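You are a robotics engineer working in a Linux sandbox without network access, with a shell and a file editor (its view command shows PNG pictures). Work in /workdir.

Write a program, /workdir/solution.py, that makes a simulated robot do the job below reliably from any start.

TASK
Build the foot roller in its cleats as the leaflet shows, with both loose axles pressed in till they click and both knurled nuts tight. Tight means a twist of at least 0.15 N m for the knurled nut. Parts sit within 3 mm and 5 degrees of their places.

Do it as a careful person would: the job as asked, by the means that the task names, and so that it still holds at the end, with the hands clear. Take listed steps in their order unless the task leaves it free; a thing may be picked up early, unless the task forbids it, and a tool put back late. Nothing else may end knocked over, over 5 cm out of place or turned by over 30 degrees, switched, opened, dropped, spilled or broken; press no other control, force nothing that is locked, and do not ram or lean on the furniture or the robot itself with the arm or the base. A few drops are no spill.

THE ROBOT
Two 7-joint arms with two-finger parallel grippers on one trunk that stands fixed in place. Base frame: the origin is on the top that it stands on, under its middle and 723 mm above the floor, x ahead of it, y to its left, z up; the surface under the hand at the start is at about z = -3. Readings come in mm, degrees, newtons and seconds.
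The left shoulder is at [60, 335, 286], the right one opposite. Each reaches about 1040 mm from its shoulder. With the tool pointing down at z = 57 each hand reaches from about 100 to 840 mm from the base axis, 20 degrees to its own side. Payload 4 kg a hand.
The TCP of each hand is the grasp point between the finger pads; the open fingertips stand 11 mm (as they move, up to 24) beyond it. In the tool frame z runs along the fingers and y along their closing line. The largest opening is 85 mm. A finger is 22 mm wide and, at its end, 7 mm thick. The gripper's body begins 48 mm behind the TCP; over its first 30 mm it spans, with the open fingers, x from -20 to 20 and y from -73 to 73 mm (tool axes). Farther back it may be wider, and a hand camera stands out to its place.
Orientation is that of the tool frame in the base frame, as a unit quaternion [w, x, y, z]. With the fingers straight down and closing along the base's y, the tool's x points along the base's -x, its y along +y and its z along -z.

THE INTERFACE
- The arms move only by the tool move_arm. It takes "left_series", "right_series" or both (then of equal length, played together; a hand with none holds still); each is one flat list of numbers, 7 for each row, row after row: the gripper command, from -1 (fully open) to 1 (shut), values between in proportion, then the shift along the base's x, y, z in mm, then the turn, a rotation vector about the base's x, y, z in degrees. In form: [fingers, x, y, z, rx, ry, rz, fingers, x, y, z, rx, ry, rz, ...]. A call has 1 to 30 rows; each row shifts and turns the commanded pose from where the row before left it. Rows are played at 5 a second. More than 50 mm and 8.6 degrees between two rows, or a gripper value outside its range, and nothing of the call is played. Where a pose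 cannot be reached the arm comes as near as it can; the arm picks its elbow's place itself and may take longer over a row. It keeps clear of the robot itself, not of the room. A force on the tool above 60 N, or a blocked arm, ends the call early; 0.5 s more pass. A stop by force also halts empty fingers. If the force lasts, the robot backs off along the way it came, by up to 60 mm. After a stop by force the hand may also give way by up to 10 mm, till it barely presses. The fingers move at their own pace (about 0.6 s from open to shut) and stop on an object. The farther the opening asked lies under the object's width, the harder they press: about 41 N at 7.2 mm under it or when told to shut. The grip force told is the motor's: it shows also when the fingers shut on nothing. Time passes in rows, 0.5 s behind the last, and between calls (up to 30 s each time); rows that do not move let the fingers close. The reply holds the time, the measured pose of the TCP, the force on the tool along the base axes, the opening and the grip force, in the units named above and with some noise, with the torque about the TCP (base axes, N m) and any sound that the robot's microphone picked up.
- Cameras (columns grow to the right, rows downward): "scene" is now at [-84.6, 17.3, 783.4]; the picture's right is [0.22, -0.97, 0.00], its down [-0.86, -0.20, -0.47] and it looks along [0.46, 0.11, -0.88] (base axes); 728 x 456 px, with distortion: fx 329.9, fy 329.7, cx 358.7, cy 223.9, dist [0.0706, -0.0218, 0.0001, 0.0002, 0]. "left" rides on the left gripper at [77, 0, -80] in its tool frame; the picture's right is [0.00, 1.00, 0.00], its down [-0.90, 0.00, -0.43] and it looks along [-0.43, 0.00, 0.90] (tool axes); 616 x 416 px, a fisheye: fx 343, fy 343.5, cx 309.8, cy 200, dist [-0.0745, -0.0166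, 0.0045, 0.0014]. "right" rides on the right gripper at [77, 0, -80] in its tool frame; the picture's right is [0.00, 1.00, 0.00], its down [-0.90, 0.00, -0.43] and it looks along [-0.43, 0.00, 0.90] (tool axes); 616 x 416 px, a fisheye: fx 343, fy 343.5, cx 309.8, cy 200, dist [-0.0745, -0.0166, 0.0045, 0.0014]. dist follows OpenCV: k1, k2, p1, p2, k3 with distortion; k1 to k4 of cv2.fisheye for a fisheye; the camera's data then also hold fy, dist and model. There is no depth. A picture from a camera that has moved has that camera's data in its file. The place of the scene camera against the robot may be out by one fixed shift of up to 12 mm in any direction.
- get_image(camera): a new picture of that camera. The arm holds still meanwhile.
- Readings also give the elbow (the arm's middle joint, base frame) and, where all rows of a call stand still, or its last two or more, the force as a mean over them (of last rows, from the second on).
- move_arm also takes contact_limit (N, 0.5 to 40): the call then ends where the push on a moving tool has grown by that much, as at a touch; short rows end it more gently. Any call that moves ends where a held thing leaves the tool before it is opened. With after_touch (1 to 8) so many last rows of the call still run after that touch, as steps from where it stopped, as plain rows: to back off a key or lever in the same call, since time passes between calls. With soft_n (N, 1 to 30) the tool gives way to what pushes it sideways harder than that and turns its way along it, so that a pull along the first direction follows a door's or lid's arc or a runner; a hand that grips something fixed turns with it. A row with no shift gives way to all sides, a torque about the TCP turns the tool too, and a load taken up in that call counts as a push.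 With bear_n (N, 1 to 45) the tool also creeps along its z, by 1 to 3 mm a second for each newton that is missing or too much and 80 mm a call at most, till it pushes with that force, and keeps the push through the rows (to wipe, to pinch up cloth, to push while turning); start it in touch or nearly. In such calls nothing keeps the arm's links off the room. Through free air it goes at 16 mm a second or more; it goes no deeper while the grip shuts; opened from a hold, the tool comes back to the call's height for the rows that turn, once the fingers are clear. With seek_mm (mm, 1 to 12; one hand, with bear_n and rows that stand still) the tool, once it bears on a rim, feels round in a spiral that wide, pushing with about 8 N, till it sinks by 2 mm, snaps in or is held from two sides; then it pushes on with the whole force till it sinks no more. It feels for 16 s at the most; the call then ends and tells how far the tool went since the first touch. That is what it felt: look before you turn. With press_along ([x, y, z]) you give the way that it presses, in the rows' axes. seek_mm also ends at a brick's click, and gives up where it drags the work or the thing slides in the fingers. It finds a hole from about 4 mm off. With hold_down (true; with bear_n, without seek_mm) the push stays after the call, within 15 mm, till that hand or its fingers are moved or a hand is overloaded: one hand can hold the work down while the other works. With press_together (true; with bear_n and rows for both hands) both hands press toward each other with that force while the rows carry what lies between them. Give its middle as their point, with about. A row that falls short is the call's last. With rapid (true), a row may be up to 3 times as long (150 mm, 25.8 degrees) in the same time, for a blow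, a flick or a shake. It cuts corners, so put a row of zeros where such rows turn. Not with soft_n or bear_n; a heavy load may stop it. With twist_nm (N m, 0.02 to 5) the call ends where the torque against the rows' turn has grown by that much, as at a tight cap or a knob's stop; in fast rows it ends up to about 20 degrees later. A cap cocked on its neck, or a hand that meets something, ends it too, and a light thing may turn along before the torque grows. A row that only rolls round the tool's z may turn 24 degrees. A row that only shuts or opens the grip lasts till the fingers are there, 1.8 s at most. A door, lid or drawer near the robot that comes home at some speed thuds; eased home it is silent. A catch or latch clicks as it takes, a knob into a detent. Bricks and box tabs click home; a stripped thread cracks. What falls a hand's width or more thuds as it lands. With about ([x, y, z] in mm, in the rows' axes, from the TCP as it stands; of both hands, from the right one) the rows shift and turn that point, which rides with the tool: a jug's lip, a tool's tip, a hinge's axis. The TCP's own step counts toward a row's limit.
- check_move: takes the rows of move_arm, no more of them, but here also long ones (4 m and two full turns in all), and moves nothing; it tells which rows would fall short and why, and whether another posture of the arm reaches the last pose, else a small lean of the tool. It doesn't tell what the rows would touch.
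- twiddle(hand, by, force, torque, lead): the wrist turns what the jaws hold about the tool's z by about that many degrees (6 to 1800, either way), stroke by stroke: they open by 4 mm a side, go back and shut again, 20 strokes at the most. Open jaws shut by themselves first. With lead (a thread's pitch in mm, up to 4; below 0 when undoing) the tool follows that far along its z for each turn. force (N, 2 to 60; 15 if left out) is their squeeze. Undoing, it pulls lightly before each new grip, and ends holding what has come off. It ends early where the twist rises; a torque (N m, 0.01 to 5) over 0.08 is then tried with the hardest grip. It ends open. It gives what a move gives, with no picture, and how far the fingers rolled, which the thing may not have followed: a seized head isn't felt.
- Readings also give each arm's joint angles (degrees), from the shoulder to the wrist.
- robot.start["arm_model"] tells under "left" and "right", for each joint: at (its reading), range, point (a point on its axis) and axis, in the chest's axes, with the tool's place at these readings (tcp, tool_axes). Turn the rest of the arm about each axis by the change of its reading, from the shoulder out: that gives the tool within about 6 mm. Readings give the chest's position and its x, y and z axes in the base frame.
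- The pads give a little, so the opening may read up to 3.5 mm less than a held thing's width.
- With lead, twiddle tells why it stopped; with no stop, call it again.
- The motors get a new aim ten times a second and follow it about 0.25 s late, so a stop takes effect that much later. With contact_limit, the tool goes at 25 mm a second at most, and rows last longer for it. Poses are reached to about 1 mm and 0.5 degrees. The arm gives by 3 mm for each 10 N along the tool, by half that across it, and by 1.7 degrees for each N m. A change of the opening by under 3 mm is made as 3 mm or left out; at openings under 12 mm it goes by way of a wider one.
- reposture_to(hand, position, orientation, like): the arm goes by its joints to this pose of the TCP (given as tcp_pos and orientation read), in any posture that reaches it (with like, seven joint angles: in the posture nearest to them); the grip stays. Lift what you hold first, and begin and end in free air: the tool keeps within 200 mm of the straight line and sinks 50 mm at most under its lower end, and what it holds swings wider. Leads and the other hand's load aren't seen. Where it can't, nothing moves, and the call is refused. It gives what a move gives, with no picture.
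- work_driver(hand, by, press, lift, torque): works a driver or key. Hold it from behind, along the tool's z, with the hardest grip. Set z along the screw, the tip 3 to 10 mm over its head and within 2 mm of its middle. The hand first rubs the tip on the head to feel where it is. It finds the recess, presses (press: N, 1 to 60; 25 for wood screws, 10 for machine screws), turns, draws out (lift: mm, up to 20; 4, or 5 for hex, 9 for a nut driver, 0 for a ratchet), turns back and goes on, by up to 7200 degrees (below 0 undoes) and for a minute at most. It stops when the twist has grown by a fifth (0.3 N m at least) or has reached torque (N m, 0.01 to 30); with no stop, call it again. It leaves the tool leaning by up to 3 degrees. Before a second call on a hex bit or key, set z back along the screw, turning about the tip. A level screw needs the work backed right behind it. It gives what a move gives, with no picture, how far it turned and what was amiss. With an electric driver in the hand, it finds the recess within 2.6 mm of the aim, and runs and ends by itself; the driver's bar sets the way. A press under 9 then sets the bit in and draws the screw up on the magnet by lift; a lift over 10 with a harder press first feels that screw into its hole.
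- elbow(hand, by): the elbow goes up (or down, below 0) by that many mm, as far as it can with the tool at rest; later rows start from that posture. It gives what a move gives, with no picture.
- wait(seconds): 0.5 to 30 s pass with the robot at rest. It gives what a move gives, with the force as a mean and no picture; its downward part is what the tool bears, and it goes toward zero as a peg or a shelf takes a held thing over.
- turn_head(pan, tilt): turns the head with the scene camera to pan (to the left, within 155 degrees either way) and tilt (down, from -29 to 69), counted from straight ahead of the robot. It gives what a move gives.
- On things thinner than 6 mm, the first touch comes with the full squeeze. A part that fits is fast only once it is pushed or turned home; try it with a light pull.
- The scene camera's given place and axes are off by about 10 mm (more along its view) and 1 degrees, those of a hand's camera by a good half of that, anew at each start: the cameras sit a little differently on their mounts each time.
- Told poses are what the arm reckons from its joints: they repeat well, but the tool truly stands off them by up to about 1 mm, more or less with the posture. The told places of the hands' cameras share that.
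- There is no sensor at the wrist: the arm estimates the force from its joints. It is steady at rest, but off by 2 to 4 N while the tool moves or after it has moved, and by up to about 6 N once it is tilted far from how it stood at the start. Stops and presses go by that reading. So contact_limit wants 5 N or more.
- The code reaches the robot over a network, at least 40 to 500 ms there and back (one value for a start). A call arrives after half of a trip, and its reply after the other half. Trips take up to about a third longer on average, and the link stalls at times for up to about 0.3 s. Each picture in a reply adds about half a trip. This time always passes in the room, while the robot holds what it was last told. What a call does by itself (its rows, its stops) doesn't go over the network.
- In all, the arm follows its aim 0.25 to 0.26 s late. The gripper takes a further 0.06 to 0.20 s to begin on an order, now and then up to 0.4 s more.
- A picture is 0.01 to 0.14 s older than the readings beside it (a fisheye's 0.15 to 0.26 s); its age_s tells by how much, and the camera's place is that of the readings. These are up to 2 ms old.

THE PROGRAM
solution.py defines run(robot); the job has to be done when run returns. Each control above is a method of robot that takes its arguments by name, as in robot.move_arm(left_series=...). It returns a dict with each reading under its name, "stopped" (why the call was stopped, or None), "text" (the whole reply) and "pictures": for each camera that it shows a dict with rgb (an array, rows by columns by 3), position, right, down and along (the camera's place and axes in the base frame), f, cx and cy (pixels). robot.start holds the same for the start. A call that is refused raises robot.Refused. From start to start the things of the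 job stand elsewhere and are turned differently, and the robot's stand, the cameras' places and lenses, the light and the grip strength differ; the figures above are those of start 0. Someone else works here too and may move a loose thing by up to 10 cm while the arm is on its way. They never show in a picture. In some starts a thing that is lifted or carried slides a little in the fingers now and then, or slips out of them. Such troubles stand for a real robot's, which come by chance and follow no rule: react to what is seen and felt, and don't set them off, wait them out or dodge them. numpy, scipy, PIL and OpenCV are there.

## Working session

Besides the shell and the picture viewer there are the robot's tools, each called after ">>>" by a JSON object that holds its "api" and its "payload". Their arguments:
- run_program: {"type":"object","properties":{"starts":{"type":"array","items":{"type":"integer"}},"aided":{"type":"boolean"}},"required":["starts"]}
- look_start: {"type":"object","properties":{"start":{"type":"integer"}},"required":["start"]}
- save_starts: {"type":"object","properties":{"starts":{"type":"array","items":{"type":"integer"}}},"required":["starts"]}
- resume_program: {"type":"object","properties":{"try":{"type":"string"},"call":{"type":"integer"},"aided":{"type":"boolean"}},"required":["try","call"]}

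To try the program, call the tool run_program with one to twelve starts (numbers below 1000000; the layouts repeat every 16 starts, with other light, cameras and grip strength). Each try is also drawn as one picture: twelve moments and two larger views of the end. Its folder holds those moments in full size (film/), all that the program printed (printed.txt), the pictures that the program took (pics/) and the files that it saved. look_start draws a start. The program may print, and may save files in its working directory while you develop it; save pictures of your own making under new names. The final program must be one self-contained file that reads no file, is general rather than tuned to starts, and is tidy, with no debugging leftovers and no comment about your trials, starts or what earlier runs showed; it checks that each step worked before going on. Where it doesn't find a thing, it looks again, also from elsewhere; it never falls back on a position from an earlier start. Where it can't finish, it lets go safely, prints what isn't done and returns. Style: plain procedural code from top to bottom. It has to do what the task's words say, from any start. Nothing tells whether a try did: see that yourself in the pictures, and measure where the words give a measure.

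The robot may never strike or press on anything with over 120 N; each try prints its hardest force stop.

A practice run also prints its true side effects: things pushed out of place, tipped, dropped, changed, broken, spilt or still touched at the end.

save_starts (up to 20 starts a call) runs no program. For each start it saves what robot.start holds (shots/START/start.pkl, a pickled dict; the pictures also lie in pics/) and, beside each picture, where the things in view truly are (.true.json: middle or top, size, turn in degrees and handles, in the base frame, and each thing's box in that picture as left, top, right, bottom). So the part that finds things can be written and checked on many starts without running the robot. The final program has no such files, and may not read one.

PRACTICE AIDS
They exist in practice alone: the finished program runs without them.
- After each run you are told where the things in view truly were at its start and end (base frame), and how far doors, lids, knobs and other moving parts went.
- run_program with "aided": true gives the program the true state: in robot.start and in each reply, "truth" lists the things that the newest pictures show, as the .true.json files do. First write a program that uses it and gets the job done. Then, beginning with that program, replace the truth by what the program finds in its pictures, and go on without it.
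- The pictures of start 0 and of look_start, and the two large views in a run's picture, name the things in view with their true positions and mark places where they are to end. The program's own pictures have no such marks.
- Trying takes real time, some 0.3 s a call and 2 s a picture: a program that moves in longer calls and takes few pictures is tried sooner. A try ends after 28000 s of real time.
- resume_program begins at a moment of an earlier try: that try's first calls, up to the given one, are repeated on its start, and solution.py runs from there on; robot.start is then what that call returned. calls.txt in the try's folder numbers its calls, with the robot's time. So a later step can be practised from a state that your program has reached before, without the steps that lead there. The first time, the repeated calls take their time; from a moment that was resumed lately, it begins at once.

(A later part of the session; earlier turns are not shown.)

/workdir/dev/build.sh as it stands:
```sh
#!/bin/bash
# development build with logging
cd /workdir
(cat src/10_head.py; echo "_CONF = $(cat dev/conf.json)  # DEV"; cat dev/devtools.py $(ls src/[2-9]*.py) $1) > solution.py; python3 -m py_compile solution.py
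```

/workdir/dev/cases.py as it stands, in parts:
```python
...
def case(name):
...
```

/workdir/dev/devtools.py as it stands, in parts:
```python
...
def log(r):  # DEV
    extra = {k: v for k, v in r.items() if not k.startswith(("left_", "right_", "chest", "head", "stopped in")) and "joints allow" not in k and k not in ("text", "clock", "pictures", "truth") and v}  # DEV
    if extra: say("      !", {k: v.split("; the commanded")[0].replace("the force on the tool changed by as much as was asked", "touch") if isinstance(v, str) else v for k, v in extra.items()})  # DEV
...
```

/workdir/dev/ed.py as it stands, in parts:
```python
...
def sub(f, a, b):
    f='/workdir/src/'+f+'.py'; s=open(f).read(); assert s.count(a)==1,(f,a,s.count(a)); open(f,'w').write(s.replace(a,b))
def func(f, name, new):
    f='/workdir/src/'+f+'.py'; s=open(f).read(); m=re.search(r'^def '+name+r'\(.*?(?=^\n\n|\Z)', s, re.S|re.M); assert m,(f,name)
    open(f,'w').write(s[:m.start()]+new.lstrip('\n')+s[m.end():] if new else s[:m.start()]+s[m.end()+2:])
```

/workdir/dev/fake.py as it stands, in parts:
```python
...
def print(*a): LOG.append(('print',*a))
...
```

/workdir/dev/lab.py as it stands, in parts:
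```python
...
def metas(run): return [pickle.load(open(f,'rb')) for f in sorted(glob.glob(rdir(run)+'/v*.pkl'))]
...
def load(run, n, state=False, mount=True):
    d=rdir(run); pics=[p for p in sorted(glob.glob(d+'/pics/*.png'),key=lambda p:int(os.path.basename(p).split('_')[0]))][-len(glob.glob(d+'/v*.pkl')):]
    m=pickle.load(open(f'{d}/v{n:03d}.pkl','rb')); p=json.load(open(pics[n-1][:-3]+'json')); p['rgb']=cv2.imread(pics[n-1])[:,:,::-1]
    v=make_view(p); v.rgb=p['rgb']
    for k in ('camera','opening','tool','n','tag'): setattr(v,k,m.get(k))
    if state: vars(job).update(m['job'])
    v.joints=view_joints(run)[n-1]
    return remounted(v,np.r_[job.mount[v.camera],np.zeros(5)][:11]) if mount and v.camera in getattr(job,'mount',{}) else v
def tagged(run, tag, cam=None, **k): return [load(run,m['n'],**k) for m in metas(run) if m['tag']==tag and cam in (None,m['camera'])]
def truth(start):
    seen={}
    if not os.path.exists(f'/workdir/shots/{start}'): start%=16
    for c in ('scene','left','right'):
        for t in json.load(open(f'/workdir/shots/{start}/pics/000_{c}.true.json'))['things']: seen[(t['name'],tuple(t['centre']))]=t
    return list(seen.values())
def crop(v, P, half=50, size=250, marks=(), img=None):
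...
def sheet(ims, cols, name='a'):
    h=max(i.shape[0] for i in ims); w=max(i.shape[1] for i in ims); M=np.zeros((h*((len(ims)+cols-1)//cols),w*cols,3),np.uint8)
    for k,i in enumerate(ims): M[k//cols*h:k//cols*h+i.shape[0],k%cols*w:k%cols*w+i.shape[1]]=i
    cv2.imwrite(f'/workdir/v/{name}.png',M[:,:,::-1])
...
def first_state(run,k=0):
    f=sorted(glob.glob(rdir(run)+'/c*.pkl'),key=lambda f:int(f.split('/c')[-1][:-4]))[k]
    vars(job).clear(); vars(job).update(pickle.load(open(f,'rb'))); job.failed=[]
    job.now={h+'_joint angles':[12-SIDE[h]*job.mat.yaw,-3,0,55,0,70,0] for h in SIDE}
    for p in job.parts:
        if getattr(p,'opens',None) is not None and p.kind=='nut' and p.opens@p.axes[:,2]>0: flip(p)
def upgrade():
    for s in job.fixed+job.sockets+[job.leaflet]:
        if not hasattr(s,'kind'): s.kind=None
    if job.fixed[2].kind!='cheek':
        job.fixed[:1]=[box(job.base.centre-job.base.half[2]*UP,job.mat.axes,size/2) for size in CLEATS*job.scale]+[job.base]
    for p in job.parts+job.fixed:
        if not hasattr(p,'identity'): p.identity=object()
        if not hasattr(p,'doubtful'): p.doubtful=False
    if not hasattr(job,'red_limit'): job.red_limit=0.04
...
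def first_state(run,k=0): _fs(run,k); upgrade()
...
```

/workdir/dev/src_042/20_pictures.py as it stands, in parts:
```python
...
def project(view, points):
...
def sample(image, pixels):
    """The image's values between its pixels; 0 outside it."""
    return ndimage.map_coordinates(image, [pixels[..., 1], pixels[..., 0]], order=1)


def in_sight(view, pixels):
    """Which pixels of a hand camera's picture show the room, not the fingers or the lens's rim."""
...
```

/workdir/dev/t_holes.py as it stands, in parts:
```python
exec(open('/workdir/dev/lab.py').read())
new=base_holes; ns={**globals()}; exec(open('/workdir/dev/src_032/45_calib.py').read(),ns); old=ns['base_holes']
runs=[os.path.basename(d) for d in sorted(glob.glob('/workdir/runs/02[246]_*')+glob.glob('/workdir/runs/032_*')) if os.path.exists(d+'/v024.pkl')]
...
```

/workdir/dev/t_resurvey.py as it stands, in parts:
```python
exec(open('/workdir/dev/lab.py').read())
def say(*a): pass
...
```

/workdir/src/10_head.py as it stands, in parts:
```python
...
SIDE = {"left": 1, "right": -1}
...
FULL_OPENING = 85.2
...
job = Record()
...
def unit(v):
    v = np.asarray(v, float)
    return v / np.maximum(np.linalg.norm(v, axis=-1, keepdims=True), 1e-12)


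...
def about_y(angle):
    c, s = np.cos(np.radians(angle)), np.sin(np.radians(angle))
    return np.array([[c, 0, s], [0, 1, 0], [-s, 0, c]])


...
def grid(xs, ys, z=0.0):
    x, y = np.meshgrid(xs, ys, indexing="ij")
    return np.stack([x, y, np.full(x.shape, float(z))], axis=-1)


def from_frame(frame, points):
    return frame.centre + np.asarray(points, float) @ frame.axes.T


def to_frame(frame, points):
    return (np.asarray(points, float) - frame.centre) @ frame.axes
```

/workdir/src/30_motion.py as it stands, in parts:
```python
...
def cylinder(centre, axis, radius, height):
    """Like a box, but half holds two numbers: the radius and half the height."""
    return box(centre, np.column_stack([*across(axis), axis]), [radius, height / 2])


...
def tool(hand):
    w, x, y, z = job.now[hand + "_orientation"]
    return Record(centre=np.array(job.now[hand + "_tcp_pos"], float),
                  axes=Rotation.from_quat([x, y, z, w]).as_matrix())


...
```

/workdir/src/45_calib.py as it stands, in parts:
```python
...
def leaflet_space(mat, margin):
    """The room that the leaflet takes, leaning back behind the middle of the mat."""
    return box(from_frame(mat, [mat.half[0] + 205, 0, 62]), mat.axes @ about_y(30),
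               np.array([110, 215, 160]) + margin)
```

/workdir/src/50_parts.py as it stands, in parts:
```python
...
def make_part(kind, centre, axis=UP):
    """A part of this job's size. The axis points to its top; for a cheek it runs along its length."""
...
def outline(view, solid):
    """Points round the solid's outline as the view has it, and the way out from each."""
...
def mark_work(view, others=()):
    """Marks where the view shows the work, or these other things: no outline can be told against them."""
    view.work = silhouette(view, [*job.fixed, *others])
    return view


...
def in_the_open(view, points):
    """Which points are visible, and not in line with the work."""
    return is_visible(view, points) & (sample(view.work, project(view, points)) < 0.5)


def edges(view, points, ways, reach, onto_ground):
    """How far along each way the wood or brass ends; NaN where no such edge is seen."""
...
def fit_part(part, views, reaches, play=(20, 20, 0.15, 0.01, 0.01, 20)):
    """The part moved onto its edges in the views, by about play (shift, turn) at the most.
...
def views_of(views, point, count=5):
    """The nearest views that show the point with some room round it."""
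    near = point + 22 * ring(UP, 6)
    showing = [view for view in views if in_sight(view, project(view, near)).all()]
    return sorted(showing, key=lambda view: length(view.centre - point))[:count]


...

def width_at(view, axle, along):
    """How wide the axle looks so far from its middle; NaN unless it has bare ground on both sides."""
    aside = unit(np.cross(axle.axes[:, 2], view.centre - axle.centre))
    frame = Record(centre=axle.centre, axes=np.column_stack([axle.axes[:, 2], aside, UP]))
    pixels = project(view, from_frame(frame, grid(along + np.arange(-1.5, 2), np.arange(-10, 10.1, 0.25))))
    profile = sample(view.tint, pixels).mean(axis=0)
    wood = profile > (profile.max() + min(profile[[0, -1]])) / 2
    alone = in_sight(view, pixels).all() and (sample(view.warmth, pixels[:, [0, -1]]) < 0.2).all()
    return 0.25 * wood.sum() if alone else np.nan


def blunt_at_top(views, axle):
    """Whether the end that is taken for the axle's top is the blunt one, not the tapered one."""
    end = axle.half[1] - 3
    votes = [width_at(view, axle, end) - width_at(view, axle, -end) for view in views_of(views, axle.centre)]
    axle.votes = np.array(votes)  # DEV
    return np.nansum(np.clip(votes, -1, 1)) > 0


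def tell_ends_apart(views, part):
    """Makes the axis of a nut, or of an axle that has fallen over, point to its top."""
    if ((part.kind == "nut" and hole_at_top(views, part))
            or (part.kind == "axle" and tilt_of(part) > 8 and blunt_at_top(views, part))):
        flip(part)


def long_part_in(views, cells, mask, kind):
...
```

View /workdir/v/a.png

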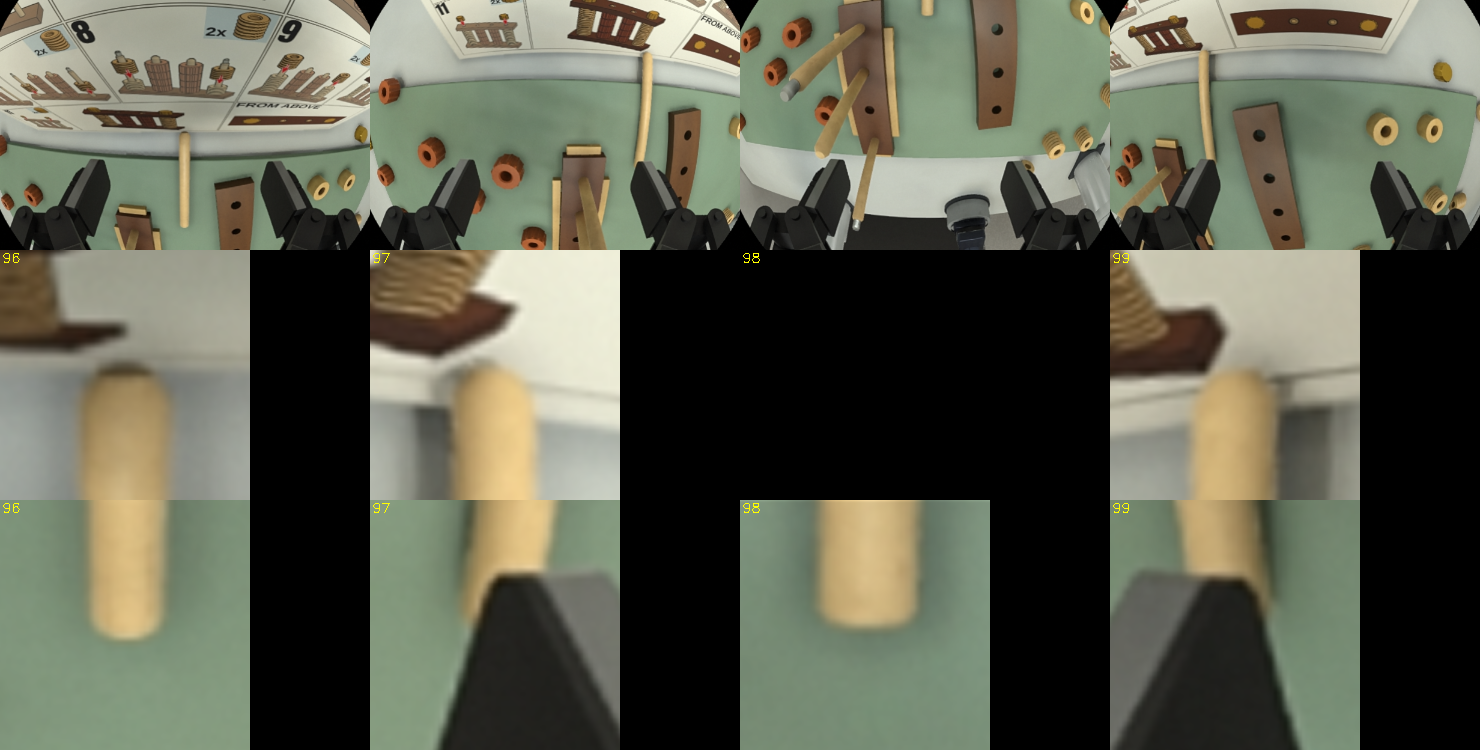

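```bash
cd /workdir; cat > dev/mk_ends.py <<'E'
exec(open('/workdir/dev/lab.py').read())
cases=[]
num=lambda s: np.array([float(x) for x in s.split()])
for d in sorted(glob.glob('/workdir/runs/047_*')):
    run=os.path.basename(d); M=metas(run)
    for l in open(d+'/log.txt',errors='ignore'):
        m=re.search(r'near axle .* -> axle \[([^\]]*)\] \[([^\]]*)\] [\d.]+ \[([^\]]*)\] \[([^\]]*)\]',l)
        if m: cases.append((run,'near',num(m.group(1)),num(m.group(2)),eval('['+m.group(3)+']'),m.group(4)))
        m=re.search(r' v(\d+)\] +seen axle \[([^\]]*)\] match.* tilt ([\d.]+) \[([^\]]*)\] \[([^\]]*)\]',l)
        if m and float(m.group(3))>8:
            n=int(m.group(1)); tag=M[n-1]['tag']
            cases.append((run,'survey',num(m.group(2)),num(m.group(4)),[x['n'] for x in M if x['tag']==tag],m.group(5)))
pickle.dump(cases,open('/workdir/dev/ends.pkl','wb')); print(len(cases))
E
python3 dev/mk_ends.py
cat > dev/t_ends.py <<'E'
exec(open('/workdir/dev/lab.py').read())
def misfit(view, stub):
    points, ways = outline(view, stub)
    outer = to_frame(stub, points)[:, 2] > -4
    points, ways = points[outer], ways[outer]
    offsets = edges(view, points, ways, 3, True)
    found = ~np.isnan(offsets) & in_the_open(view, points)
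    if found.mean() < 0.85: return np.nan
    rows = np.column_stack([ways, np.ones(len(ways))])[found]
    return np.mean(np.abs(offsets[found] - rows @ np.linalg.lstsq(rows, offsets[found], rcond=0.03)[0]))
def taper(view, axle, end):
    way = end*axle.axes[:,2]
    stub = cylinder(axle.centre + (axle.half[1]-12)*way, way, axle.half[0], 24)
    return misfit(view, stub) - misfit(view, Record(**{**vars(stub),'kind':'axle'}))
for run,kind,c,a,ns,old in pickle.load(open('/workdir/dev/ends.pkl','rb')):
    V=[load(run,n,state=True) for n in ns]; V=[mark_work(v) for v in V]
    ax=make_part('axle',c,a); ax=fit_part(ax,views_of(V,c),(3,2),(20,20,20,30,30,30))
    out=[]
    for end in (1,-1):
        p=ax.centre+end*ax.half[1]*ax.axes[:,2]
        out.append(np.array([taper(v,ax,end) for v in views_of(V,p)]))
    print(run[-2:],kind[0],ns[-1],*[np.round(100*o) for o in out], round(100*(np.nanmean(out[0])-np.nanmean(out[1])),0) , '| old',' '.join(old.split()))
E
python3 dev/t_ends.py 2>&1 | grep -v Warn | sed 's/\. / /g; s/  */ /g'
```

```text
58
 print(run[-2:],kind[0],ns[-1],*[np.round(100*o) for o in out], round(100*(np.nanmean(out[0])-np.nanmean(out[1])),0) , '| old',' '.join(old.split()))
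50 s 37 [35 43 38 34 24.] [ 6 8 7 17 13.] 25.0 | old -0.5 -1 -0.5 -1 nan
50 s 50 [34 37 37 32 25.] [ 8 4 7 18 12.] 23.0 | old -0.25 -1.25 -0.75 -1 nan
50 n 58 [35 24.] [2 9 7.] 23.0 | old nan nan nan -1.
50 s 72 [34 25 25 31 8.] [ 1 2 17 -7 -0.] 22.0 | old -0.5 -0.5 -0.75 -0.75 -0.5
50 n 76 [47 29.] [-7 10.] 36.0 | old -1.25 -0.5 -1.
50 s 88 [38 27 27 7 nan] [ 13 -3 16 nan -11.] 21.0 | old -0.75 -1.25 -1.25 -0.75 -0.75
50 n 92 [51 40.] [3 5.] 42.0 | old -1 -0.75 -1.
50 s 104 [nan nan nan nan nan] [nan nan nan nan -2.] nan | old -0.5 -0.5 -0.75 -0.5 -0.5
50 n 108 [53 11.] [-11 3.] 36.0 | old -1 -0.5 0.
51 s 37 [40 28 31 30 36.] [20 14 9 7 10.] 21.0 | old -0.25 0 -0.75 -0.25 -0.5
51 s 50 [34 21 30 32 35.] [19 14 17 4 8.] 18.0 | old 0 -0.5 -0.25 -0.5 -0.75
51 n 60 [23 44 45.] [-3 3 2.] 37.0 | old -0.25 -0.75 0.
51 n 65 [43 34 35.] [ 9 15 4.] 27.0 | old -0.25 nan -0.25
52 s 37 [33 31 32 22 22.] [11 2 10 4 -1.] 23.0 | old 1.25 1 0.75 0 0.25
52 s 50 [32 34 26 21 31.] [ 5 -8 8 -1 -11.] 30.0 | old 1 0.75 1 -0.5 0.75
52 n 60 [32 44 44.] [ 3 -1.] 39.0 | old nan nan nan -0.25
52 n 65 [33 39 46.] [-0 -1.] 40.0 | old nan nan nan -0.75
52 n 72 [30 18.] [ -9 -17 5.] 31.0 | old nan nan nan -0.5
52 s 86 [31 37 36 32 nan] [ -2 -10 -3 2 -1.] 37.0 | old 1.25 nan 1 nan 0.5
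52 n 90 [40 nan 18.] [-11 -2.] 35.0 | old nan nan -0.75
52 n 95 [42 19.] [-12 7 -1.] 32.0 | old nan nan nan -1.
53 s 37 [nan nan nan nan nan] [nan nan nan nan nan] nan | old nan nan nan nan nan
53 s 50 [30 23 24 26 15.] [ 3 17 nan 5 17.] 13.0 | old 0 0.5 0.5 0.75 nan
53 n 59 [27 36 25.] [-7 -0 nan] 33.0 | old -0.5 -0.75 -0.5 -0.25
53 n 64 [27.] [ 2 -5.] 28.0 | old -0.5 -0.5 -0.5 -0.25
53 s 80 [28 29 16 37 24.] [4 5 2 5 3.] 23.0 | old -0.25 -0.5 0 -0.5 -1.
53 n 84 [38 36.] [-14 5.] 41.0 | old -0.75 -0.5 -0.5 -0.5
53 n 89 [45 38.] [-10.] 51.0 | old -0.75 -0.5 -0.5 -0.75
54 n 65 [40 12.] [-17 -4 4.] 31.0 | old nan nan nan 0.75
54 n 88 [41 37 40.] [ 8 -2.] 36.0 | old nan nan -0.25 nan
54 s 102 [27 25 25 20 2.] [ 0 15 -2 12 -8.] 16.0 | old -1 -1 -1.25 -1.25 -1.25
54 n 106 [49 36 19.] [ 2 11 -3.] 31.0 | old -1 -0.75 -0.75 -0.75
54 s 118 [33 21 33 23 16.] [ 9 16 6 5 12.] 16.0 | old -0.75 -1.25 -1 -1.5 nan
54 n 122 [40 42 21.] [-16 10 -0.] 36.0 | old -0.75 0 -0.25 -1.
54 s 134 [25 29 26 13 5.] [ 7 18 -0 17 0.] 11.0 | old -1.5 -0.75 -1 -1.25 -0.75
54 n 138 [41 44 23.] [-4 1 -6.] 39.0 | old -1 -0.5 -1 -0.75
55 s 37 [37 27 36 42 37.] [ 12 -15 0 -2 13.] 34.0 | old 0.75 0.75 1.5 1.5 0.75
55 s 50 [37 32 31 38 40.] [ 2 2 1 -2 10.] 33.0 | old 1.25 0.75 1.5 1.25 0.75
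55 n 59 [49 42 35.] [-12 -10 2.] 48.0 | old -0.75 nan -0.5 -1.
55 n 66 [47 26 24.] [-5 1 2.] 33.0 | old -0.25 -0.75 nan -0.75
55 n 90 [44 21.] [ -8 -15 11.] 36.0 | old 0.75 nan nan 1.25
56 s 37 [25 31 20 25.] [ 3 -0 nan] 24.0 | old -1 nan
56 s 50 [nan nan nan nan nan] [30 29 24 32 nan] nan | old nan nan nan nan nan
56 n 60 [nan nan nan] [42 35.] nan | old nan nan nan nan
56 n 65 [36 26.] [ 2 -3 1.] 31.0 | old nan nan nan -1.
56 n 72 [40 38 32 30.] [-7 8 4.] 34.0 | old 0.5 0.5 1.25 0.5
56 s 86 [31 29 29 37 15.] [-4 4 13 -2 9.] 24.0 | old -0.75 -0.25 -0.5 -0.75 -1.
56 n 90 [30 42.] [9 0 6.] 31.0 | old nan nan 0 -1.
56 n 95 [31 41 36.] [-1 -4.] 39.0 | old nan nan nan -0.5
57 s 37 [nan nan nan nan nan] [nan nan nan nan nan] nan | old nan nan nan nan nan
57 s 50 [nan nan nan nan nan] [nan nan nan nan nan] nan | old nan nan nan nan nan
57 n 59 [nan nan] [nan nan nan] nan | old nan nan nan
57 n 64 [51 25.] [ 2 -1.] 38.0 | old -1 -0.75 -0.75
57 n 69 [1 5.] [27 35 42.] -32.0 | old nan nan nan 0.25
57 n 74 [46 24.] [13 3 5.] 28.0 | old nan nan nan 0.75
57 n 79 [37 42 42.] [-1 -2.] 42.0 | old nan nan nan 0.
57 s 95 [44 38 32 23 19.] [ 7 17 2 10 13.] 22.0 | old -1.25 -0.75 -1 -0.5 -0.25
57 n 99 [-7.] [21 45 35.] -41.0 | old nan nan 0.25
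```

```bash
cd /workdir; cat dev/ed.py; cat > /tmp/e.py <<'E'
exec(open('/workdir/dev/ed.py').read())
func('50_parts','width_at','''def misfit(view, stub):
    """How far the edges round the stub's top lie off its outline at best; NaN if they are not in the open."""
    points, ways = outline(view, stub)
    upper = to_frame(stub, points)[:, 2] > -4
    offsets = edges(view, points, ways, 3, True)
    found = upper & ~np.isnan(offsets) & in_the_open(view, points)
    if found.sum() < 0.85 * upper.sum():
        return np.nan
    rows, offsets = np.column_stack([ways, np.ones(len(ways))])[found], offsets[found]
    return np.mean(np.abs(offsets - rows @ np.linalg.lstsq(rows, offsets, rcond=0.03)[0]))
''')
func('50_parts','blunt_at_top','''def blunt_at_top(views, axle):
    """Whether the end that is taken for the axle's top is the blunt one, not the tapered one.

    Blur rounds off a blunt end too, so the tapered outline has to fit better by some margin.
    """
    votes = []
    for end in (1, -1):
        way = end * axle.axes[:, 2]
        blunt = cylinder(axle.centre + (axle.half[1] - 12) * way, way, axle.half[0], 24)
        tapered = Record(**{**vars(blunt), "kind": "axle"})
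        votes += [end * (misfit(view, tapered) + 0.18 - misfit(view, blunt))
                  for view in views_of(views, blunt.centre + 12 * way)]
    axle.votes = np.array(votes)  # DEV
    return np.nansum(votes) > 0
''')
E
python3 /tmp/e.py; grep -n "def misfit" -A32 src/50_parts.py | head -50; python3 - <<'E'
exec(open('/workdir/dev/lab.py').read())
for s in (0,1,2,3,50,54,57):
    T=truth(s)
    print(s,[(t['name'],t['centre'],t.get('size'),t.get('turn')) for t in T if not any(k in t['name'] for k in ('roller','nut','axle'))])
E
```

```text
import re
def sub(f, a, b):
    f='/workdir/src/'+f+'.py'; s=open(f).read(); assert s.count(a)==1,(f,a,s.count(a)); open(f,'w').write(s.replace(a,b))
def func(f, name, new):
    f='/workdir/src/'+f+'.py'; s=open(f).read(); m=re.search(r'^def '+name+r'\(.*?(?=^\n\n|\Z)', s, re.S|re.M); assert m,(f,name)
    open(f,'w').write(s[:m.start()]+new.lstrip('\n')+s[m.end():] if new else s[:m.start()]+s[m.end()+2:])
272:def misfit(view, stub):
273-    """How far the edges round the stub's top lie off its outline at best; NaN if they are not in the open."""
274-    points, ways = outline(view, stub)
275-    upper = to_frame(stub, points)[:, 2] > -4
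276-    offsets = edges(view, points, ways, 3, True)
277-    found = upper & ~np.isnan(offsets) & in_the_open(view, points)
278-    if found.sum() < 0.85 * upper.sum():
279-        return np.nan
280-    rows, offsets = np.column_stack([ways, np.ones(len(ways))])[found], offsets[found]
281-    return np.mean(np.abs(offsets - rows @ np.linalg.lstsq(rows, offsets, rcond=0.03)[0]))
282-
283-
284-def blunt_at_top(views, axle):
285-    """Whether the end that is taken for the axle's top is the blunt one, not the tapered one.
286-
287-    Blur rounds off a blunt end too, so the tapered outline has to fit better by some margin.
288-    """
289-    votes = []
290-    for end in (1, -1):
291-        way = end * axle.axes[:, 2]
292-        blunt = cylinder(axle.centre + (axle.half[1] - 12) * way, way, axle.half[0], 24)
293-        tapered = Record(**{**vars(blunt), "kind": "axle"})
294-        votes += [end * (misfit(view, tapered) + 0.18 - misfit(view, blunt))
295-                  for view in views_of(views, blunt.centre + 12 * way)]
296-    axle.votes = np.array(votes)  # DEV
297-    return np.nansum(votes) > 0
298-
299-
300-def tell_ends_apart(views, part):
301-    """Makes the axis of a nut, or of an axle that has fallen over, point to its top."""
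302-    if ((part.kind == "nut" and hole_at_top(views, part))
303-            or (part.kind == "axle" and tilt_of(part) > 8 and blunt_at_top(views, part))):
304-        flip(part)
0 [('drilled cheek', [334.0, 279.0, 18.0], [207.0, 46.0, 15.0], None)]
1 [('drilled cheek', [273.0, 176.0, 21.0], [216.0, 48.0, 16.0], None)]
2 [('drilled cheek', [338.0, 174.0, 14.0], [215.0, 48.0, 16.0], None)]
3 [('drilled cheek', [360.0, -13.0, 12.0], [205.0, 46.0, 15.0], None)]
50 [('drilled cheek', [338.0, 174.0, 14.0], [215.0, 48.0, 16.0], None)]
54 [('drilled cheek', [306.0, 115.0, 19.0], [200.0, 45.0, 15.0], None)]
57 [('drilled cheek', [369.0, -53.0, 13.0], [212.0, 47.0, 16.0], None)]
```

```bash
cd /workdir; cat > /tmp/a.py <<'E'
exec(open('/workdir/dev/lab.py').read())
ims=[]
for run,ns in (('047_start50',(73,74,75,76)),('047_start54',(103,104,105,106))):
    V=[load(run,n,state=True) for n in ns]
    c=np.array([522.1,88.4,-2]) if '50' in run else np.array([585.6,258.8,4.5])
    print(to_frame(job.mat,c),job.mat.half,job.scale,job.table)
    L=job.leaflet
    pts=from_frame(L,[[-L.half[0],y,z] for y in np.linspace(-1,1,44)*L.half[1] for z in (-L.half[2]+11,)]+[[-L.half[0],y*L.half[1],z] for y in (-1,1) for z in np.linspace(-1,1,30)*L.half[2]])
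    edge=from_frame(job.mat,[[job.mat.half[0],y,0] for y in np.arange(-400,400,10)])
    for v in V[1:]: ims.append(crop(v,[308,208],308,500,[(pts,(255,0,0)),(edge,(0,0,255))])[80:420])
sheet(ims,3)
E
python3 /tmp/a.py
```

```text
[165.6  101.26  -7.07] [158.99 427.62] 0.9967932172754668 -8.889395944498965
[181.44 149.65  -7.  ] [148.2  398.61] 0.9291514087154982 -1.5128999244867227
```

View /workdir/v/a.png

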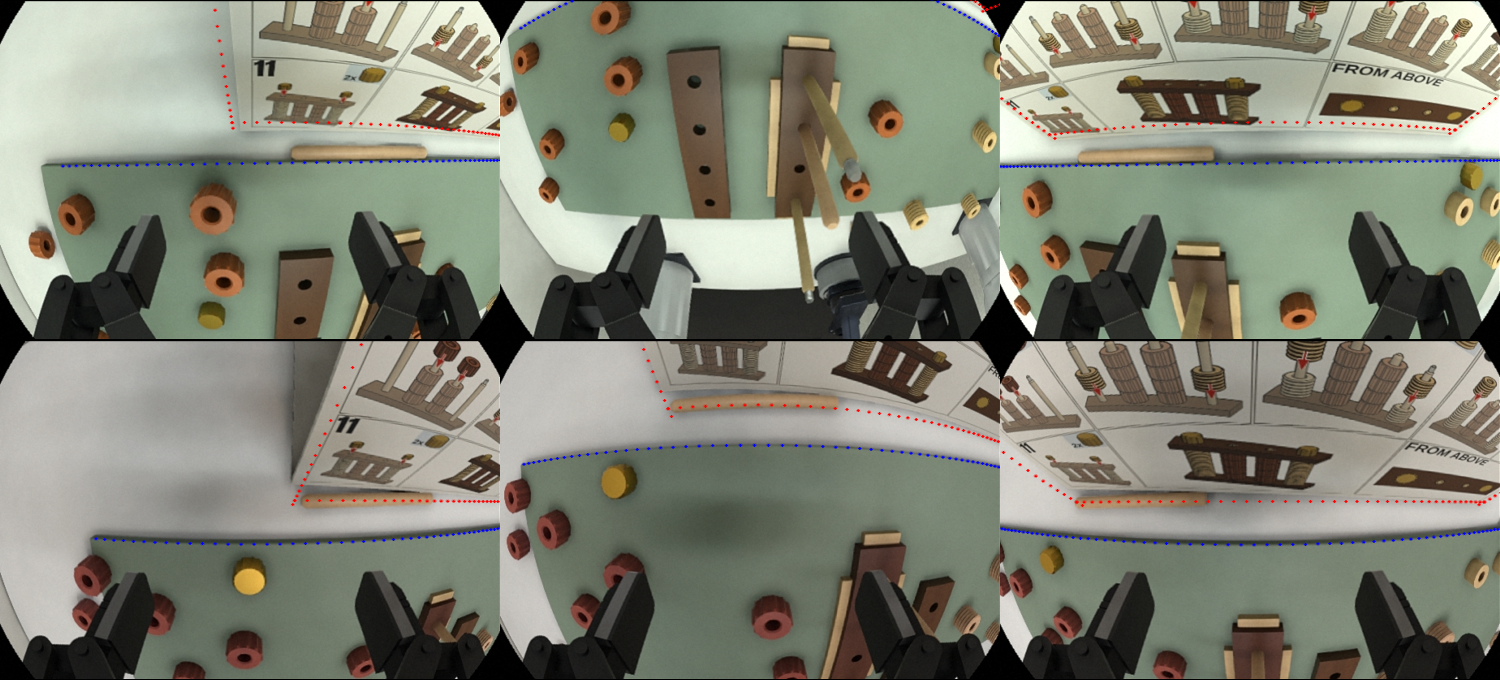

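```bash
cd /workdir; cat > dev/t_leaf.py <<'E'
exec(open('/workdir/dev/lab.py').read())
runs=[os.path.basename(d) for d in sorted(glob.glob('/workdir/runs/047_*')+glob.glob('/workdir/runs/026_*')+glob.glob('/workdir/runs/032_*'))]
for run in runs:
    try:
        first_state(run); V=tagged(run,'survey')[:12]
    except Exception as e: print(run,e); continue
    best=[]
    for tilt in (27,30,33):
      for x in np.arange(160,215,1.5):
        fr=Record(centre=from_frame(job.mat,[x,0,job.table-job.mat.centre[2]]),axes=job.mat.axes@about_y(tilt-90))
        P=from_frame(fr,grid(np.arange(10,150,3.),np.arange(-180,180,3.)))
        I=[];W=[]
        for v in V:
            px=project(v,P); w=in_sight(v,px)&(unit(v.centre-P)@fr.axes[:,2]>0.25)
            if w.sum()<300: continue
            g=np.log(sample(v.green,px)+1); g=g-ndimage.gaussian_filter(g*w,4)/np.maximum(ndimage.gaussian_filter(w*1.,4),1e-3)
            I.append(g*w);W.append(w)
        I=np.array(I);W=np.array(W)
        num=(I.sum(0)**2-(I**2).sum(0)).sum(); den=((W.sum(0)-1).clip(0)*(I**2).sum(0)).sum()
        best.append((round(num/den,2),x,tilt))
    print(run,round(job.scale,3),round(job.mat.half[0],1),max(best),'model',round(job.mat.half[0]+34,1),flush=True)
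E
timeout 550 python3 dev/t_leaf.py | sed 's/np.float64//g'
```

```text
026_start35 0.95 151.5 ((0.93), (181.0), 30) model 185.5
026_start36 0.937 149.3 ((0.93), (178.0), 30) model 183.3
026_start37 0.926 147.2 ((0.9), (187.0), 30) model 181.2
026_start38 0.927 148.1 ((0.83), (182.5), 30) model 182.1
026_start39 0.955 152.2 ((0.9), (182.5), 30) model 186.2
026_start40 0.942 149.9 ((0.94), (179.5), 30) model 183.9
026_start41 0.983 156.7 ((0.78), (184.0), 30) model 190.7
026_start42 0.98 155.9 ((0.94), (179.5), 30) model 189.9
032_start41 0.979 156.2 ((0.84), (182.5), 30) model 190.2
032_start43 0.979 155.9 ((0.85), (179.5), 30) model 189.9
032_start44 0.938 149.3 ((0.85), (176.5), 33) model 183.3
032_start45 0.971 154.8 ((0.92), (181.0), 30) model 188.8
032_start46 0.993 158.1 ((0.89), (184.0), 30) model 192.1
032_start47 0.944 150.0 ((0.91), (182.5), 30) model 184.0
032_start48 0.959 152.9 ((0.92), (187.0), 30) model 186.9
032_start49 0.998 159.3 ((0.87), (184.0), 30) model 193.3
047_start50 0.997 159.0 ((0.91), (181.0), 30) model 193.0
047_start51 0.95 151.4 ((0.91), (181.0), 30) model 185.4
047_start52 0.936 149.3 ((0.94), (179.5), 30) model 183.3
047_start53 0.925 147.5 ((0.94), (188.5), 30) model 181.5
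047_start54 0.929 148.2 ((0.81), (184.0), 30) model 182.2
047_start55 0.956 152.5 ((0.84), (182.5), 30) model 186.5
047_start56 0.942 150.2 ((0.95), (179.5), 30) model 184.2
047_start57 0.981 156.4 ((0.9), (184.0), 30) model 190.4
```

```bash
cd /workdir; cat dev/t_plan.py; cat dev/t_mc.py; cat dev/fake.py; cat dev/cases.py
```

```text
exec(open('/workdir/dev/fake.py').read())
for run in RUNS[int(sys.argv[1])::2]:
    fresh(run); t=time.time(); H=Counter((s.kind,*hands_for(s)) for s in job.steps if len(hands_for(s))<2); S=[float(seat(h,s,UP*20).stroke) for s in job.steps[-2:] for h in SIDE]
    build(); withdraw(); _print(run,len(job.steps),round(time.time()-t),dict(H),S if min(S)<287 else '',summary(),flush=True)
# t_mc.py seed kind where count : random poses through the planner
exec(open('/workdir/dev/fake.py').read())
rng=np.random.default_rng(int(sys.argv[1])); ATTEMPTS=2
for spec in sys.argv[2:]:
  kind,where,N=spec.split(':'); C=Counter(); n=0; T=0
  while n<int(N):
    run=rng.choice(RUNS); fresh(run)
    k=rng.choice([i for i,s in enumerate(job.steps) if s.kind==kind])
    for s in job.steps[:k]:
        tick_off(s); job.parts.pop(min((i for i,p in enumerate(job.parts) if p.kind==s.kind),key=lambda i:length(job.parts[i].centre-job.base.centre)))
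    del job.steps[1:]; p=job.parts.pop(rng.choice([i for i,p in enumerate(job.parts) if p.kind==kind]))
    for q in job.parts:
        if q.kind==kind: q.kind='x'
    for _ in range(200):
        if where=='frame': c=from_frame(job.base,[rng.uniform(-140,140)*(0.5 if kind=='cheek' else 1),rng.uniform(-1,1)*(95 if kind in OFF_MIDDLE else 65),0])
        elif where=='table':
            c=from_frame(job.mat,[rng.uniform(-1,1)*(job.mat.half[0]+130),rng.uniform(-1,1)*(job.mat.half[1]+195),0])
            if ground_level(c)>job.table: continue
        elif where=='leaf': c=from_frame(job.mat,[job.mat.half[0]+rng.uniform(5,50),rng.uniform(-220,220),0])
        elif where=='moved': c=p.centre+rng.uniform(40,100)*about_z(rng.uniform(0,360))[:,0]
        else: c=p.centre+rng.uniform()*(job.base.centre-p.centre)+rng.normal(0,25,3)
        if kind=='cheek': q=make_part(kind,[*c[:2],job.base.centre[2]],about_z(job.mat.yaw+rng.normal(0,5))[:,0])
        else:
            W=ways_to_rest(kind,c); W=W[1:7] if kind=='axle' else W; q=W[0] if rng.uniform()<0.35 and kind!='axle' else W[rng.integers(len(W))]
            if tilt_of(q)>85: q.axes=about_z(rng.uniform(0,360))@q.axes
            elif rng.uniform()<0.4: flip(q)
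        q.centre[2]+=0.01
        if gap(part_balls(q),obstacles()+fixtures('left'))>-0.1 and gap(part_balls(q),obstacles()[2:])>0.7 and (kind!='cheek' or ground_level(c)>job.table): break
    else: continue
    job.parts.append(q); n+=1; t=time.time(); build(); T=max(T,time.time()-t); S=summary()
    C['fail' if job.steps else ''.join(a[0][0] for a in S if a[0] in('shift','push'))]+=1
    if job.steps or any('Mishap' in a[0] for a in S):
        O=obstacles(q)[2:]; g=[gap(part_balls(q),[o]) for o in O]; i=int(np.argmin(g)); m=to_frame(job.mat,q.centre)
        _print('  FAIL' if job.steps else '  ok',run[9:],q.centre[:2].round(),'base',to_frame(job.base,q.centre)[:2].round(),'off mat',(np.abs(m[:2])-job.mat.half).max().round(),'t',round(angle_between(q.axes[:,2],UP)),'y',round(heading(q.axes[:,0 if kind=='cheek' else 2])-job.mat.yaw),'near',['leaf','post','post'][i] if i<3 else O[i].kind,round(g[i]),{a[0][8:22] for a in S if 'Mishap' in a[0]},flush=True)
  _print(spec,dict(C),round(T),flush=True)
# a robot that does exactly what it is told, for trying the planner offline
exec(open('/workdir/dev/lab.py').read())
import copy
from collections import Counter
LOG=[]
def say(*a): LOG.append(a)
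def log(*a): pass
full=checkpoint=log
_DEV.conf={}; _DEV.calls=0; _DEV.t=0
class Fake:
    class Refused(Exception): pass
    def __init__(s):
        s.q={h:stations(h)[-1] for h in SIDE}; s.p={h:arm_pose(h,s.q[h]) for h in SIDE}; s.w=dict.fromkeys(SIDE,85.); s.breadth=0
    def reply(s):
        r={'stopped':None,'clock':0}
        for h in SIDE:
            x,y,z,w=Rotation.from_matrix(s.p[h].axes).as_quat()
            r.update({h+'_tcp_pos':s.p[h].centre,h+'_orientation':[w,x,y,z],h+'_joint angles':s.q[h],h+'_grip_width':s.w[h],h+'_wrist_force':[0,0,0],h+'_finger_force':50})
        return r
    def move_arm(s,**k):
        h='left' if 'left_series' in k else 'right'
        for row in np.reshape(k[h+'_series'],(-1,7)):
            s.p[h]=Record(centre=s.p[h].centre+row[1:4],axes=turn_matrix(row[4:])@s.p[h].axes); s.w[h]=(1-row[0])/2*FULL_OPENING or s.breadth
        q=posture(h,s.p[h])
        if q is None: LOG.append(('limit',h,s.p[h].centre.round()))
        else: s.q[h]=q
        return s.reply()
    def reposture_to(s,hand,position,orientation,like):
        w,x,y,z=orientation; s.p[hand]=Record(centre=np.array(position),axes=Rotation.from_quat([x,y,z,w]).as_matrix()); s.q[hand]=np.array(like); return s.reply()
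def look_closely(grip):
    if width(grip.hand)>grip.opening+3: set_fingers(grip.hand,grip.opening)
    travel(grip.hand,grip.over); set_fingers(grip.hand,grip.opening); job.robot.breadth=grip.breadth; return grip.part
def mischief(fit): return lambda hand,step,home: move(hand,shifted(home,max(lead_in(step)-90,0)*UP))
def survey(shift):
    for hand in sorted(SIDE,key=job.parked.get):
        n=len(views_of_half(hand,shift))
        if n<6: LOG.append(('views',hand,n))
def look(hand): return 1
def look_on_work(kind): return True
def inspect(part): part.doubtful=False
def fresh(run,old=False):
    first_state(run); job.parts=job.parts if old else pickle.load(open(f'/workdir/dev/parts/{run}.pkl','rb')); upgrade(); job.robot=Fake(); job.now=job.robot.reply(); job.aim={h:tool(h) for h in SIDE}; job.parked=dict.fromkeys(SIDE,True); job.faults=[]; job.steps=leaflet_steps(); job.heard=""; LOG.clear()
_print=print
def print(*a): LOG.append(('print',*a))
def summary(): return [(a[0].strip(),*a[1:2]) if 'shift' in a[0] or 'push' in a[0] else a[1:] if a[0]=='print' else a for a in LOG if a[0].strip() in ('push','shift','print','limit','views')]
def stage(run,k):
    fresh([r for r in RUNS if r.endswith('start%d'%run)][0])
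    for s in job.steps[:k]:
        tick_off(s); job.parts.pop(min((i for i,p in enumerate(job.parts) if p.kind==s.kind),key=lambda i:length(job.parts[i].centre-job.base.centre)))
    del job.steps[1:]; job.parts=[p for p in job.parts if p.kind!=job.steps[0].kind]
def sg(g): return g.hand[0],round(wrap(heading(g.pose.axes[:,0])+180-job.mat.yaw)),round(angle_between(g.pose.axes[:,0],UP)-90),round(getattr(g,'then',0)),g.offset.round().tolist(),round(float(g.room),1)
_travel=travel
def travel(hand,goal):
    q0=joints_of(hand); p0=tool(hand)
    try: return _travel(hand,goal)
    except Trouble:
        _print('   STUCK',hand,'held',job.held[hand] is not None)
        for q in (joints_of(hand),posture(hand,goal)):
            p=arm_pose(hand,q); O=obstacles()+surroundings(hand); G=[hand_room(hand,p,[o]) for o in O]; i=int(np.argmin(G))
            _print('     ',p.centre.round(),q.round(),'room',round(arm_room(hand,q,surroundings(hand))),round(G[i],1),i,O[i].kind,'w',round(width(hand)),[swing_is_clear(hand,s,q) for s in stations(hand)])
        raise
_push=push_free
def push_free(part): job.robot.breadth=0; return _push(part)
exec(open('/workdir/dev/clean.py').read())
_say=say
def quiet(f,*a):
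    global say
    say=lambda *a:None
    try: return f(*a)
    finally: say=_say
def case(name):
    vars(job).clear()
    if name in ('38','42'):
        run='026_start'+name; M=[m for m in metas(run) if 'survey' in m['tag']][-12:]; V=[load(run,m['n'],state=True) for m in M]
    else:
        run='044_start'+name; vars(job).update(pickle.load(open(f'/workdir/runs/{run}/first.pkl','rb'))); job.now=pickle.load(open(f'/workdir/shots/{name}/start.pkl','rb'))
        for s in job.steps[:{'92':9,'93':1}[name]]: tick_off(s)
        V=[cload(run,n) for n in {'93':(136, 139, 142, 145, 149, 152, 159, 162, 165, 169, 172, 175),'92':(268, 272, 275, 278, 281, 284, 290, 293, 297, 300, 303, 306)}[name]]
    job.failed=[]; job.parts=quiet(find_parts,V)
    return V
```

```bash
cd /workdir; cat > /tmp/e.py <<'E'
exec(open('/workdir/dev/ed.py').read())
sub('45_calib','[mat.half[0] + 205, 0, 62]','[353, 0, 62]')
E
python3 /tmp/e.py; sed -i 's/^def upgrade():/def upgrade():\n    job.leaflet=leaflet_space(job.mat,3)/' dev/lab.py; sed -i 's/    job.failed=\[\]; job.parts=quiet/    job.leaflet=leaflet_space(job.mat,3); job.failed=[]; job.parts=quiet/' dev/cases.py
sed -n 170,178p runs/044_start93/calls.txt | cut -c1-150
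python3 - <<'E'
exec(open('/workdir/dev/cases.py').read())
case('93')
print([(p.kind,p.centre.round()) for p in job.parts if p.kind=='axle'], vars(job).keys())
S={k:v for k,v in vars(job).items() if k not in('robot','now')}
pickle.dump(S,open('/workdir/runs/044_start93/c175.pkl','wb'))
E
(timeout 550 python3 dev/t_plan.py 0 > /tmp/p0.txt 2>&1 &  timeout 550 python3 dev/t_plan.py 1 > /tmp/p1.txt 2>&1; wait); cat /tmp/p0.txt /tmp/p1.txt | cut -c1-220
```

```text
170 284.7 s reposture_to
171 285.4 s move_arm
172 285.5 s get_image
173 287.5 s move_arm
174 288.4 s move_arm
175 288.4 s get_image
176 290.3 s move_arm
177 291.1 s move_arm
178 291.1 s get_image
[('axle', array([ 465., -364.,    7.]))] dict_keys(['aim', 'opening', 'held', 'parked', 'mount', 'top', 'parts', 'sockets', 'faults', 'steps', 'heard', 'red_limit', 'failed', 'mat', 'table', 'leaflet', 'fixed', 'scale', 'base', 'now'])
018_start1 0 33 {}  [('shift', 'fluted'), ('shift', 'fluted'), ('shift', 'fluted'), ('shift', 'grooved'), ('shift', 'grooved'), ('shift', 'nut')]
018_start3 0 35 {}  [('shift', 'fluted'), ('shift', 'grooved'), ('shift', 'nut'), ('shift', 'nut')]
020_start5 0 28 {}  [('shift', 'fluted'), ('shift', 'grooved')]
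020_start7 0 25 {}  [('shift', 'fluted'), ('shift', 'grooved')]
020_start9 0 33 {}  [('shift', 'fluted'), ('shift', 'grooved'), ('shift', 'grooved'), ('shift', 'grooved')]
020_start11 0 44 {('axle', 'right'): 1, ('fluted', 'right'): 4, ('grooved', 'left'): 3, ('grooved', 'right'): 3, ('nut', 'left'): 1, ('nut', 'right'): 1} [288.0, 288.0, 0.0, 156.0] [('shift', 'fluted'), ('shift', 'fluted
020_start13 0 44 {('grooved', 'right'): 3}  [('shift', 'fluted'), ('shift', 'fluted'), ('shift', 'fluted'), ('shift', 'fluted'), ('shift', 'nut')]
020_start15 0 18 {}  [('shift', 'fluted')]
018_start2 0 37 {}  [('shift', 'fluted'), ('shift', 'grooved'), ('shift', 'grooved'), ('shift', 'grooved')]
018_start4 0 29 {}  [('shift', 'fluted'), ('shift', 'fluted'), ('shift', 'grooved'), ('shift', 'grooved')]
020_start6 0 24 {}  [('shift', 'grooved'), ('shift', 'cheek')]
020_start8 0 22 {}  [('shift', 'fluted'), ('shift', 'grooved')]
020_start10 0 51 {}  [('shift', 'fluted'), ('shift', 'fluted'), ('shift', 'grooved'), ('shift', 'nut'), ('shift', 'nut')]
020_start12 0 30 {}  [('shift', 'grooved'), ('shift', 'grooved')]
020_start14 0 31 {}  [('shift', 'fluted'), ('shift', 'grooved'), ('shift', 'grooved'), ('shift', 'nut'), ('shift', 'nut')]
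020_start16 0 32 {}  [('shift', 'fluted'), ('shift', 'fluted'), ('shift', 'grooved'), ('shift', 'grooved'), ('shift', 'nut')]
```

```bash
cd /workdir; cat > dev/x_clean.py <<'E'
job.aim = {h: tool(h) for h in SIDE}; job.opening = {h: FULL_OPENING for h in SIDE}; job.held = dict.fromkeys(SIDE); job.parked = dict.fromkeys(SIDE, False)
E
echo '{"state":"044_start93/c175.pkl","steps":1,"exec":"x_clean.py"}' > dev/conf.json; dev/build.sh
```

```text
(no output)
```

>>> {"api": "resume_program", "payload": {"try": "044_start93", "call": 175}}

```text
start 93: the program ran to its end; ended at 473 s after 98 calls; force stops 0; side effects: none; picture: runs/048_start93/film.png
truly, at the start (base frame, mm): fluted roller middle [259.0, 633.0, 20.0], turned 33.0 degrees; fluted roller middle [414.0, 645.0, 13.0], turned -41.0 degrees; fluted roller middle [244.0, 437.0, 26.0], turned -87.0 degrees; fluted roller middle [327.0, 646.0, 16.0], turned 4.0 degrees; fluted roller middle [316.0, 425.0, 26.0], turned -5.0 degrees; fluted roller middle [464.0, 462.0, 26.0], turned -103.0 degrees; fluted roller middle [494.0, 529.0, 19.0], turned 77.0 degrees; fluted roller middle [470.0, 588.0, 26.0], turned 39.0 degrees; grooved roller middle [225.0, -29.0, 31.0], turned 124.0 degrees; grooved roller middle [246.0, -147.0, 31.0], turned -53.0 degrees; grooved roller middle [170.0, 47.0, 17.0], turned -51.0 degrees; grooved roller middle [313.0, 178.0, 31.0], turned 62.0 degrees; grooved roller middle [356.0, 67.0, 31.0], turned 106.0 degrees; grooved roller middle [392.0, 152.0, 31.0], turned 27.0 degrees; drilled cheek middle [380.0, 482.0, 21.0], turned -80.0 degrees; wooden axle middle [460.0, -2.0, 80.0], turned -87.0 degrees
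truly, at the end (base frame, mm): fluted roller middle [259.0, 633.0, 20.0], turned 34.0 degrees; fluted roller middle [414.0, 645.0, 13.0], turned -41.0 degrees; fluted roller middle [244.0, 438.0, 26.0], turned -87.0 degrees; fluted roller middle [327.0, 646.0, 16.0], turned 4.0 degrees; fluted roller middle [316.0, 425.0, 26.0], turned -5.0 degrees; fluted roller middle [464.0, 462.0, 26.0], turned -103.0 degrees; fluted roller middle [494.0, 529.0, 19.0], turned 77.0 degrees; fluted roller middle [470.0, 588.0, 26.0], turned 39.0 degrees; grooved roller middle [225.0, -29.0, 31.0], turned 124.0 degrees; grooved roller middle [246.0, -147.0, 31.0], turned -53.0 degrees; grooved roller middle [170.0, 47.0, 17.0], turned -51.0 degrees; grooved roller middle [313.0, 178.0, 31.0], turned 62.0 degrees; grooved roller middle [356.0, 67.0, 31.0], turned 106.0 degrees; grooved roller middle [392.0, 152.0, 31.0], turned 27.0 degrees; drilled cheek middle [380.0, 482.0, 21.0], turned -80.0 degrees; wooden axle middle [333.0, 253.0, 84.0], turned -85.0 degrees
```

```bash
cd /workdir; sed 's/  */ /g' runs/048_start93/log.txt | grep -v "seen fluted\|seen grooved\|seen nut\|socket 0" | cut -c1-210
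```

```text
[290 c176 v0] STEP 1 axle -26.0 -12 real 211
[308 c182 v1] push axle [ 465.13 -363.8 6.77] [-4.13 69.88 0. ] right -86.62 -40.0
[381 c229 v13] long cheek [380.04 481.17 20.93] [-0. 0.04 1. ] 0.71
[381 c229 v13] long axle [ 464.14 -306.05 7.08] [-0.07 -1. 0. ] 0.98
[381 c229 v13] seen cheek [380.04 481.17 20.63] match grow hue tilt 0.0 
[381 c229 v13] seen axle [ 464.14 -306.05 7.08] match 0.98 grow -0.36 hue tilt 89.96 [ 1. -0. -0.] [0.14 0.04 0.07 0.14 0.13 0.18 0.08 0.01]
[400 c241 v16] near axle [ 464.14 -306.05 7.08] [ 1. -0. -0.] 0.98 -> axle [ 463.91 -306.56 6.42] [ 1. -0. 0.] 0.99 [14, 15, 16] [-0.18 -0.21 -0.12 -0.09]
[400 c241 v16] shift axle tilt 89.88 to [474.93 -91.86 85.83] -49.88
[407 c245 v17] hover right axle [ 463.56 -306.95 6.42] moved [-0.36 -0.4 0. ] match 0.99 grow -0.2 grip -0.18 40.0 [ 8. 0. 19.3] 2.14
[412 c248 v17] held [ 8.02 0.03 18.55] width 11.2 11.66 [-1.2, -1.3, 2.2] 51.7
[443 c260 v18] hover right axle [464.34 -75.64 79.44] moved [ 0. 0.15 -0. ] match 0.55 grow -0.03 grip 3.38 0.0 [ 0. 0. 25.88] 42.33
[449 c263 v18] held [ 0.03 -0.61 26.36] width 11.2 11.66 [0.2, -0.2, -1.2] 51.7
[461 c268 v18] at [ 0.24 -0.16 2.01] F [-0.4, -1.3, -0.9] T [0.2, -0.13, 0.15] w 11.2 g 51.8 j7 -65.9
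[466 c269 v18] ! {'stopped': 'stopped in row 20 (right hand): touch', 'heard': 'snap'}
[466 c269 v18] at [ 0.54 0.64 -8.09] F [-0.4, -1.4, -0.5] T [0.19, -0.21, -0.1] w 11.2 g 51.8 j7 -66.0
[473 c273 v18] DONE 0 left
```

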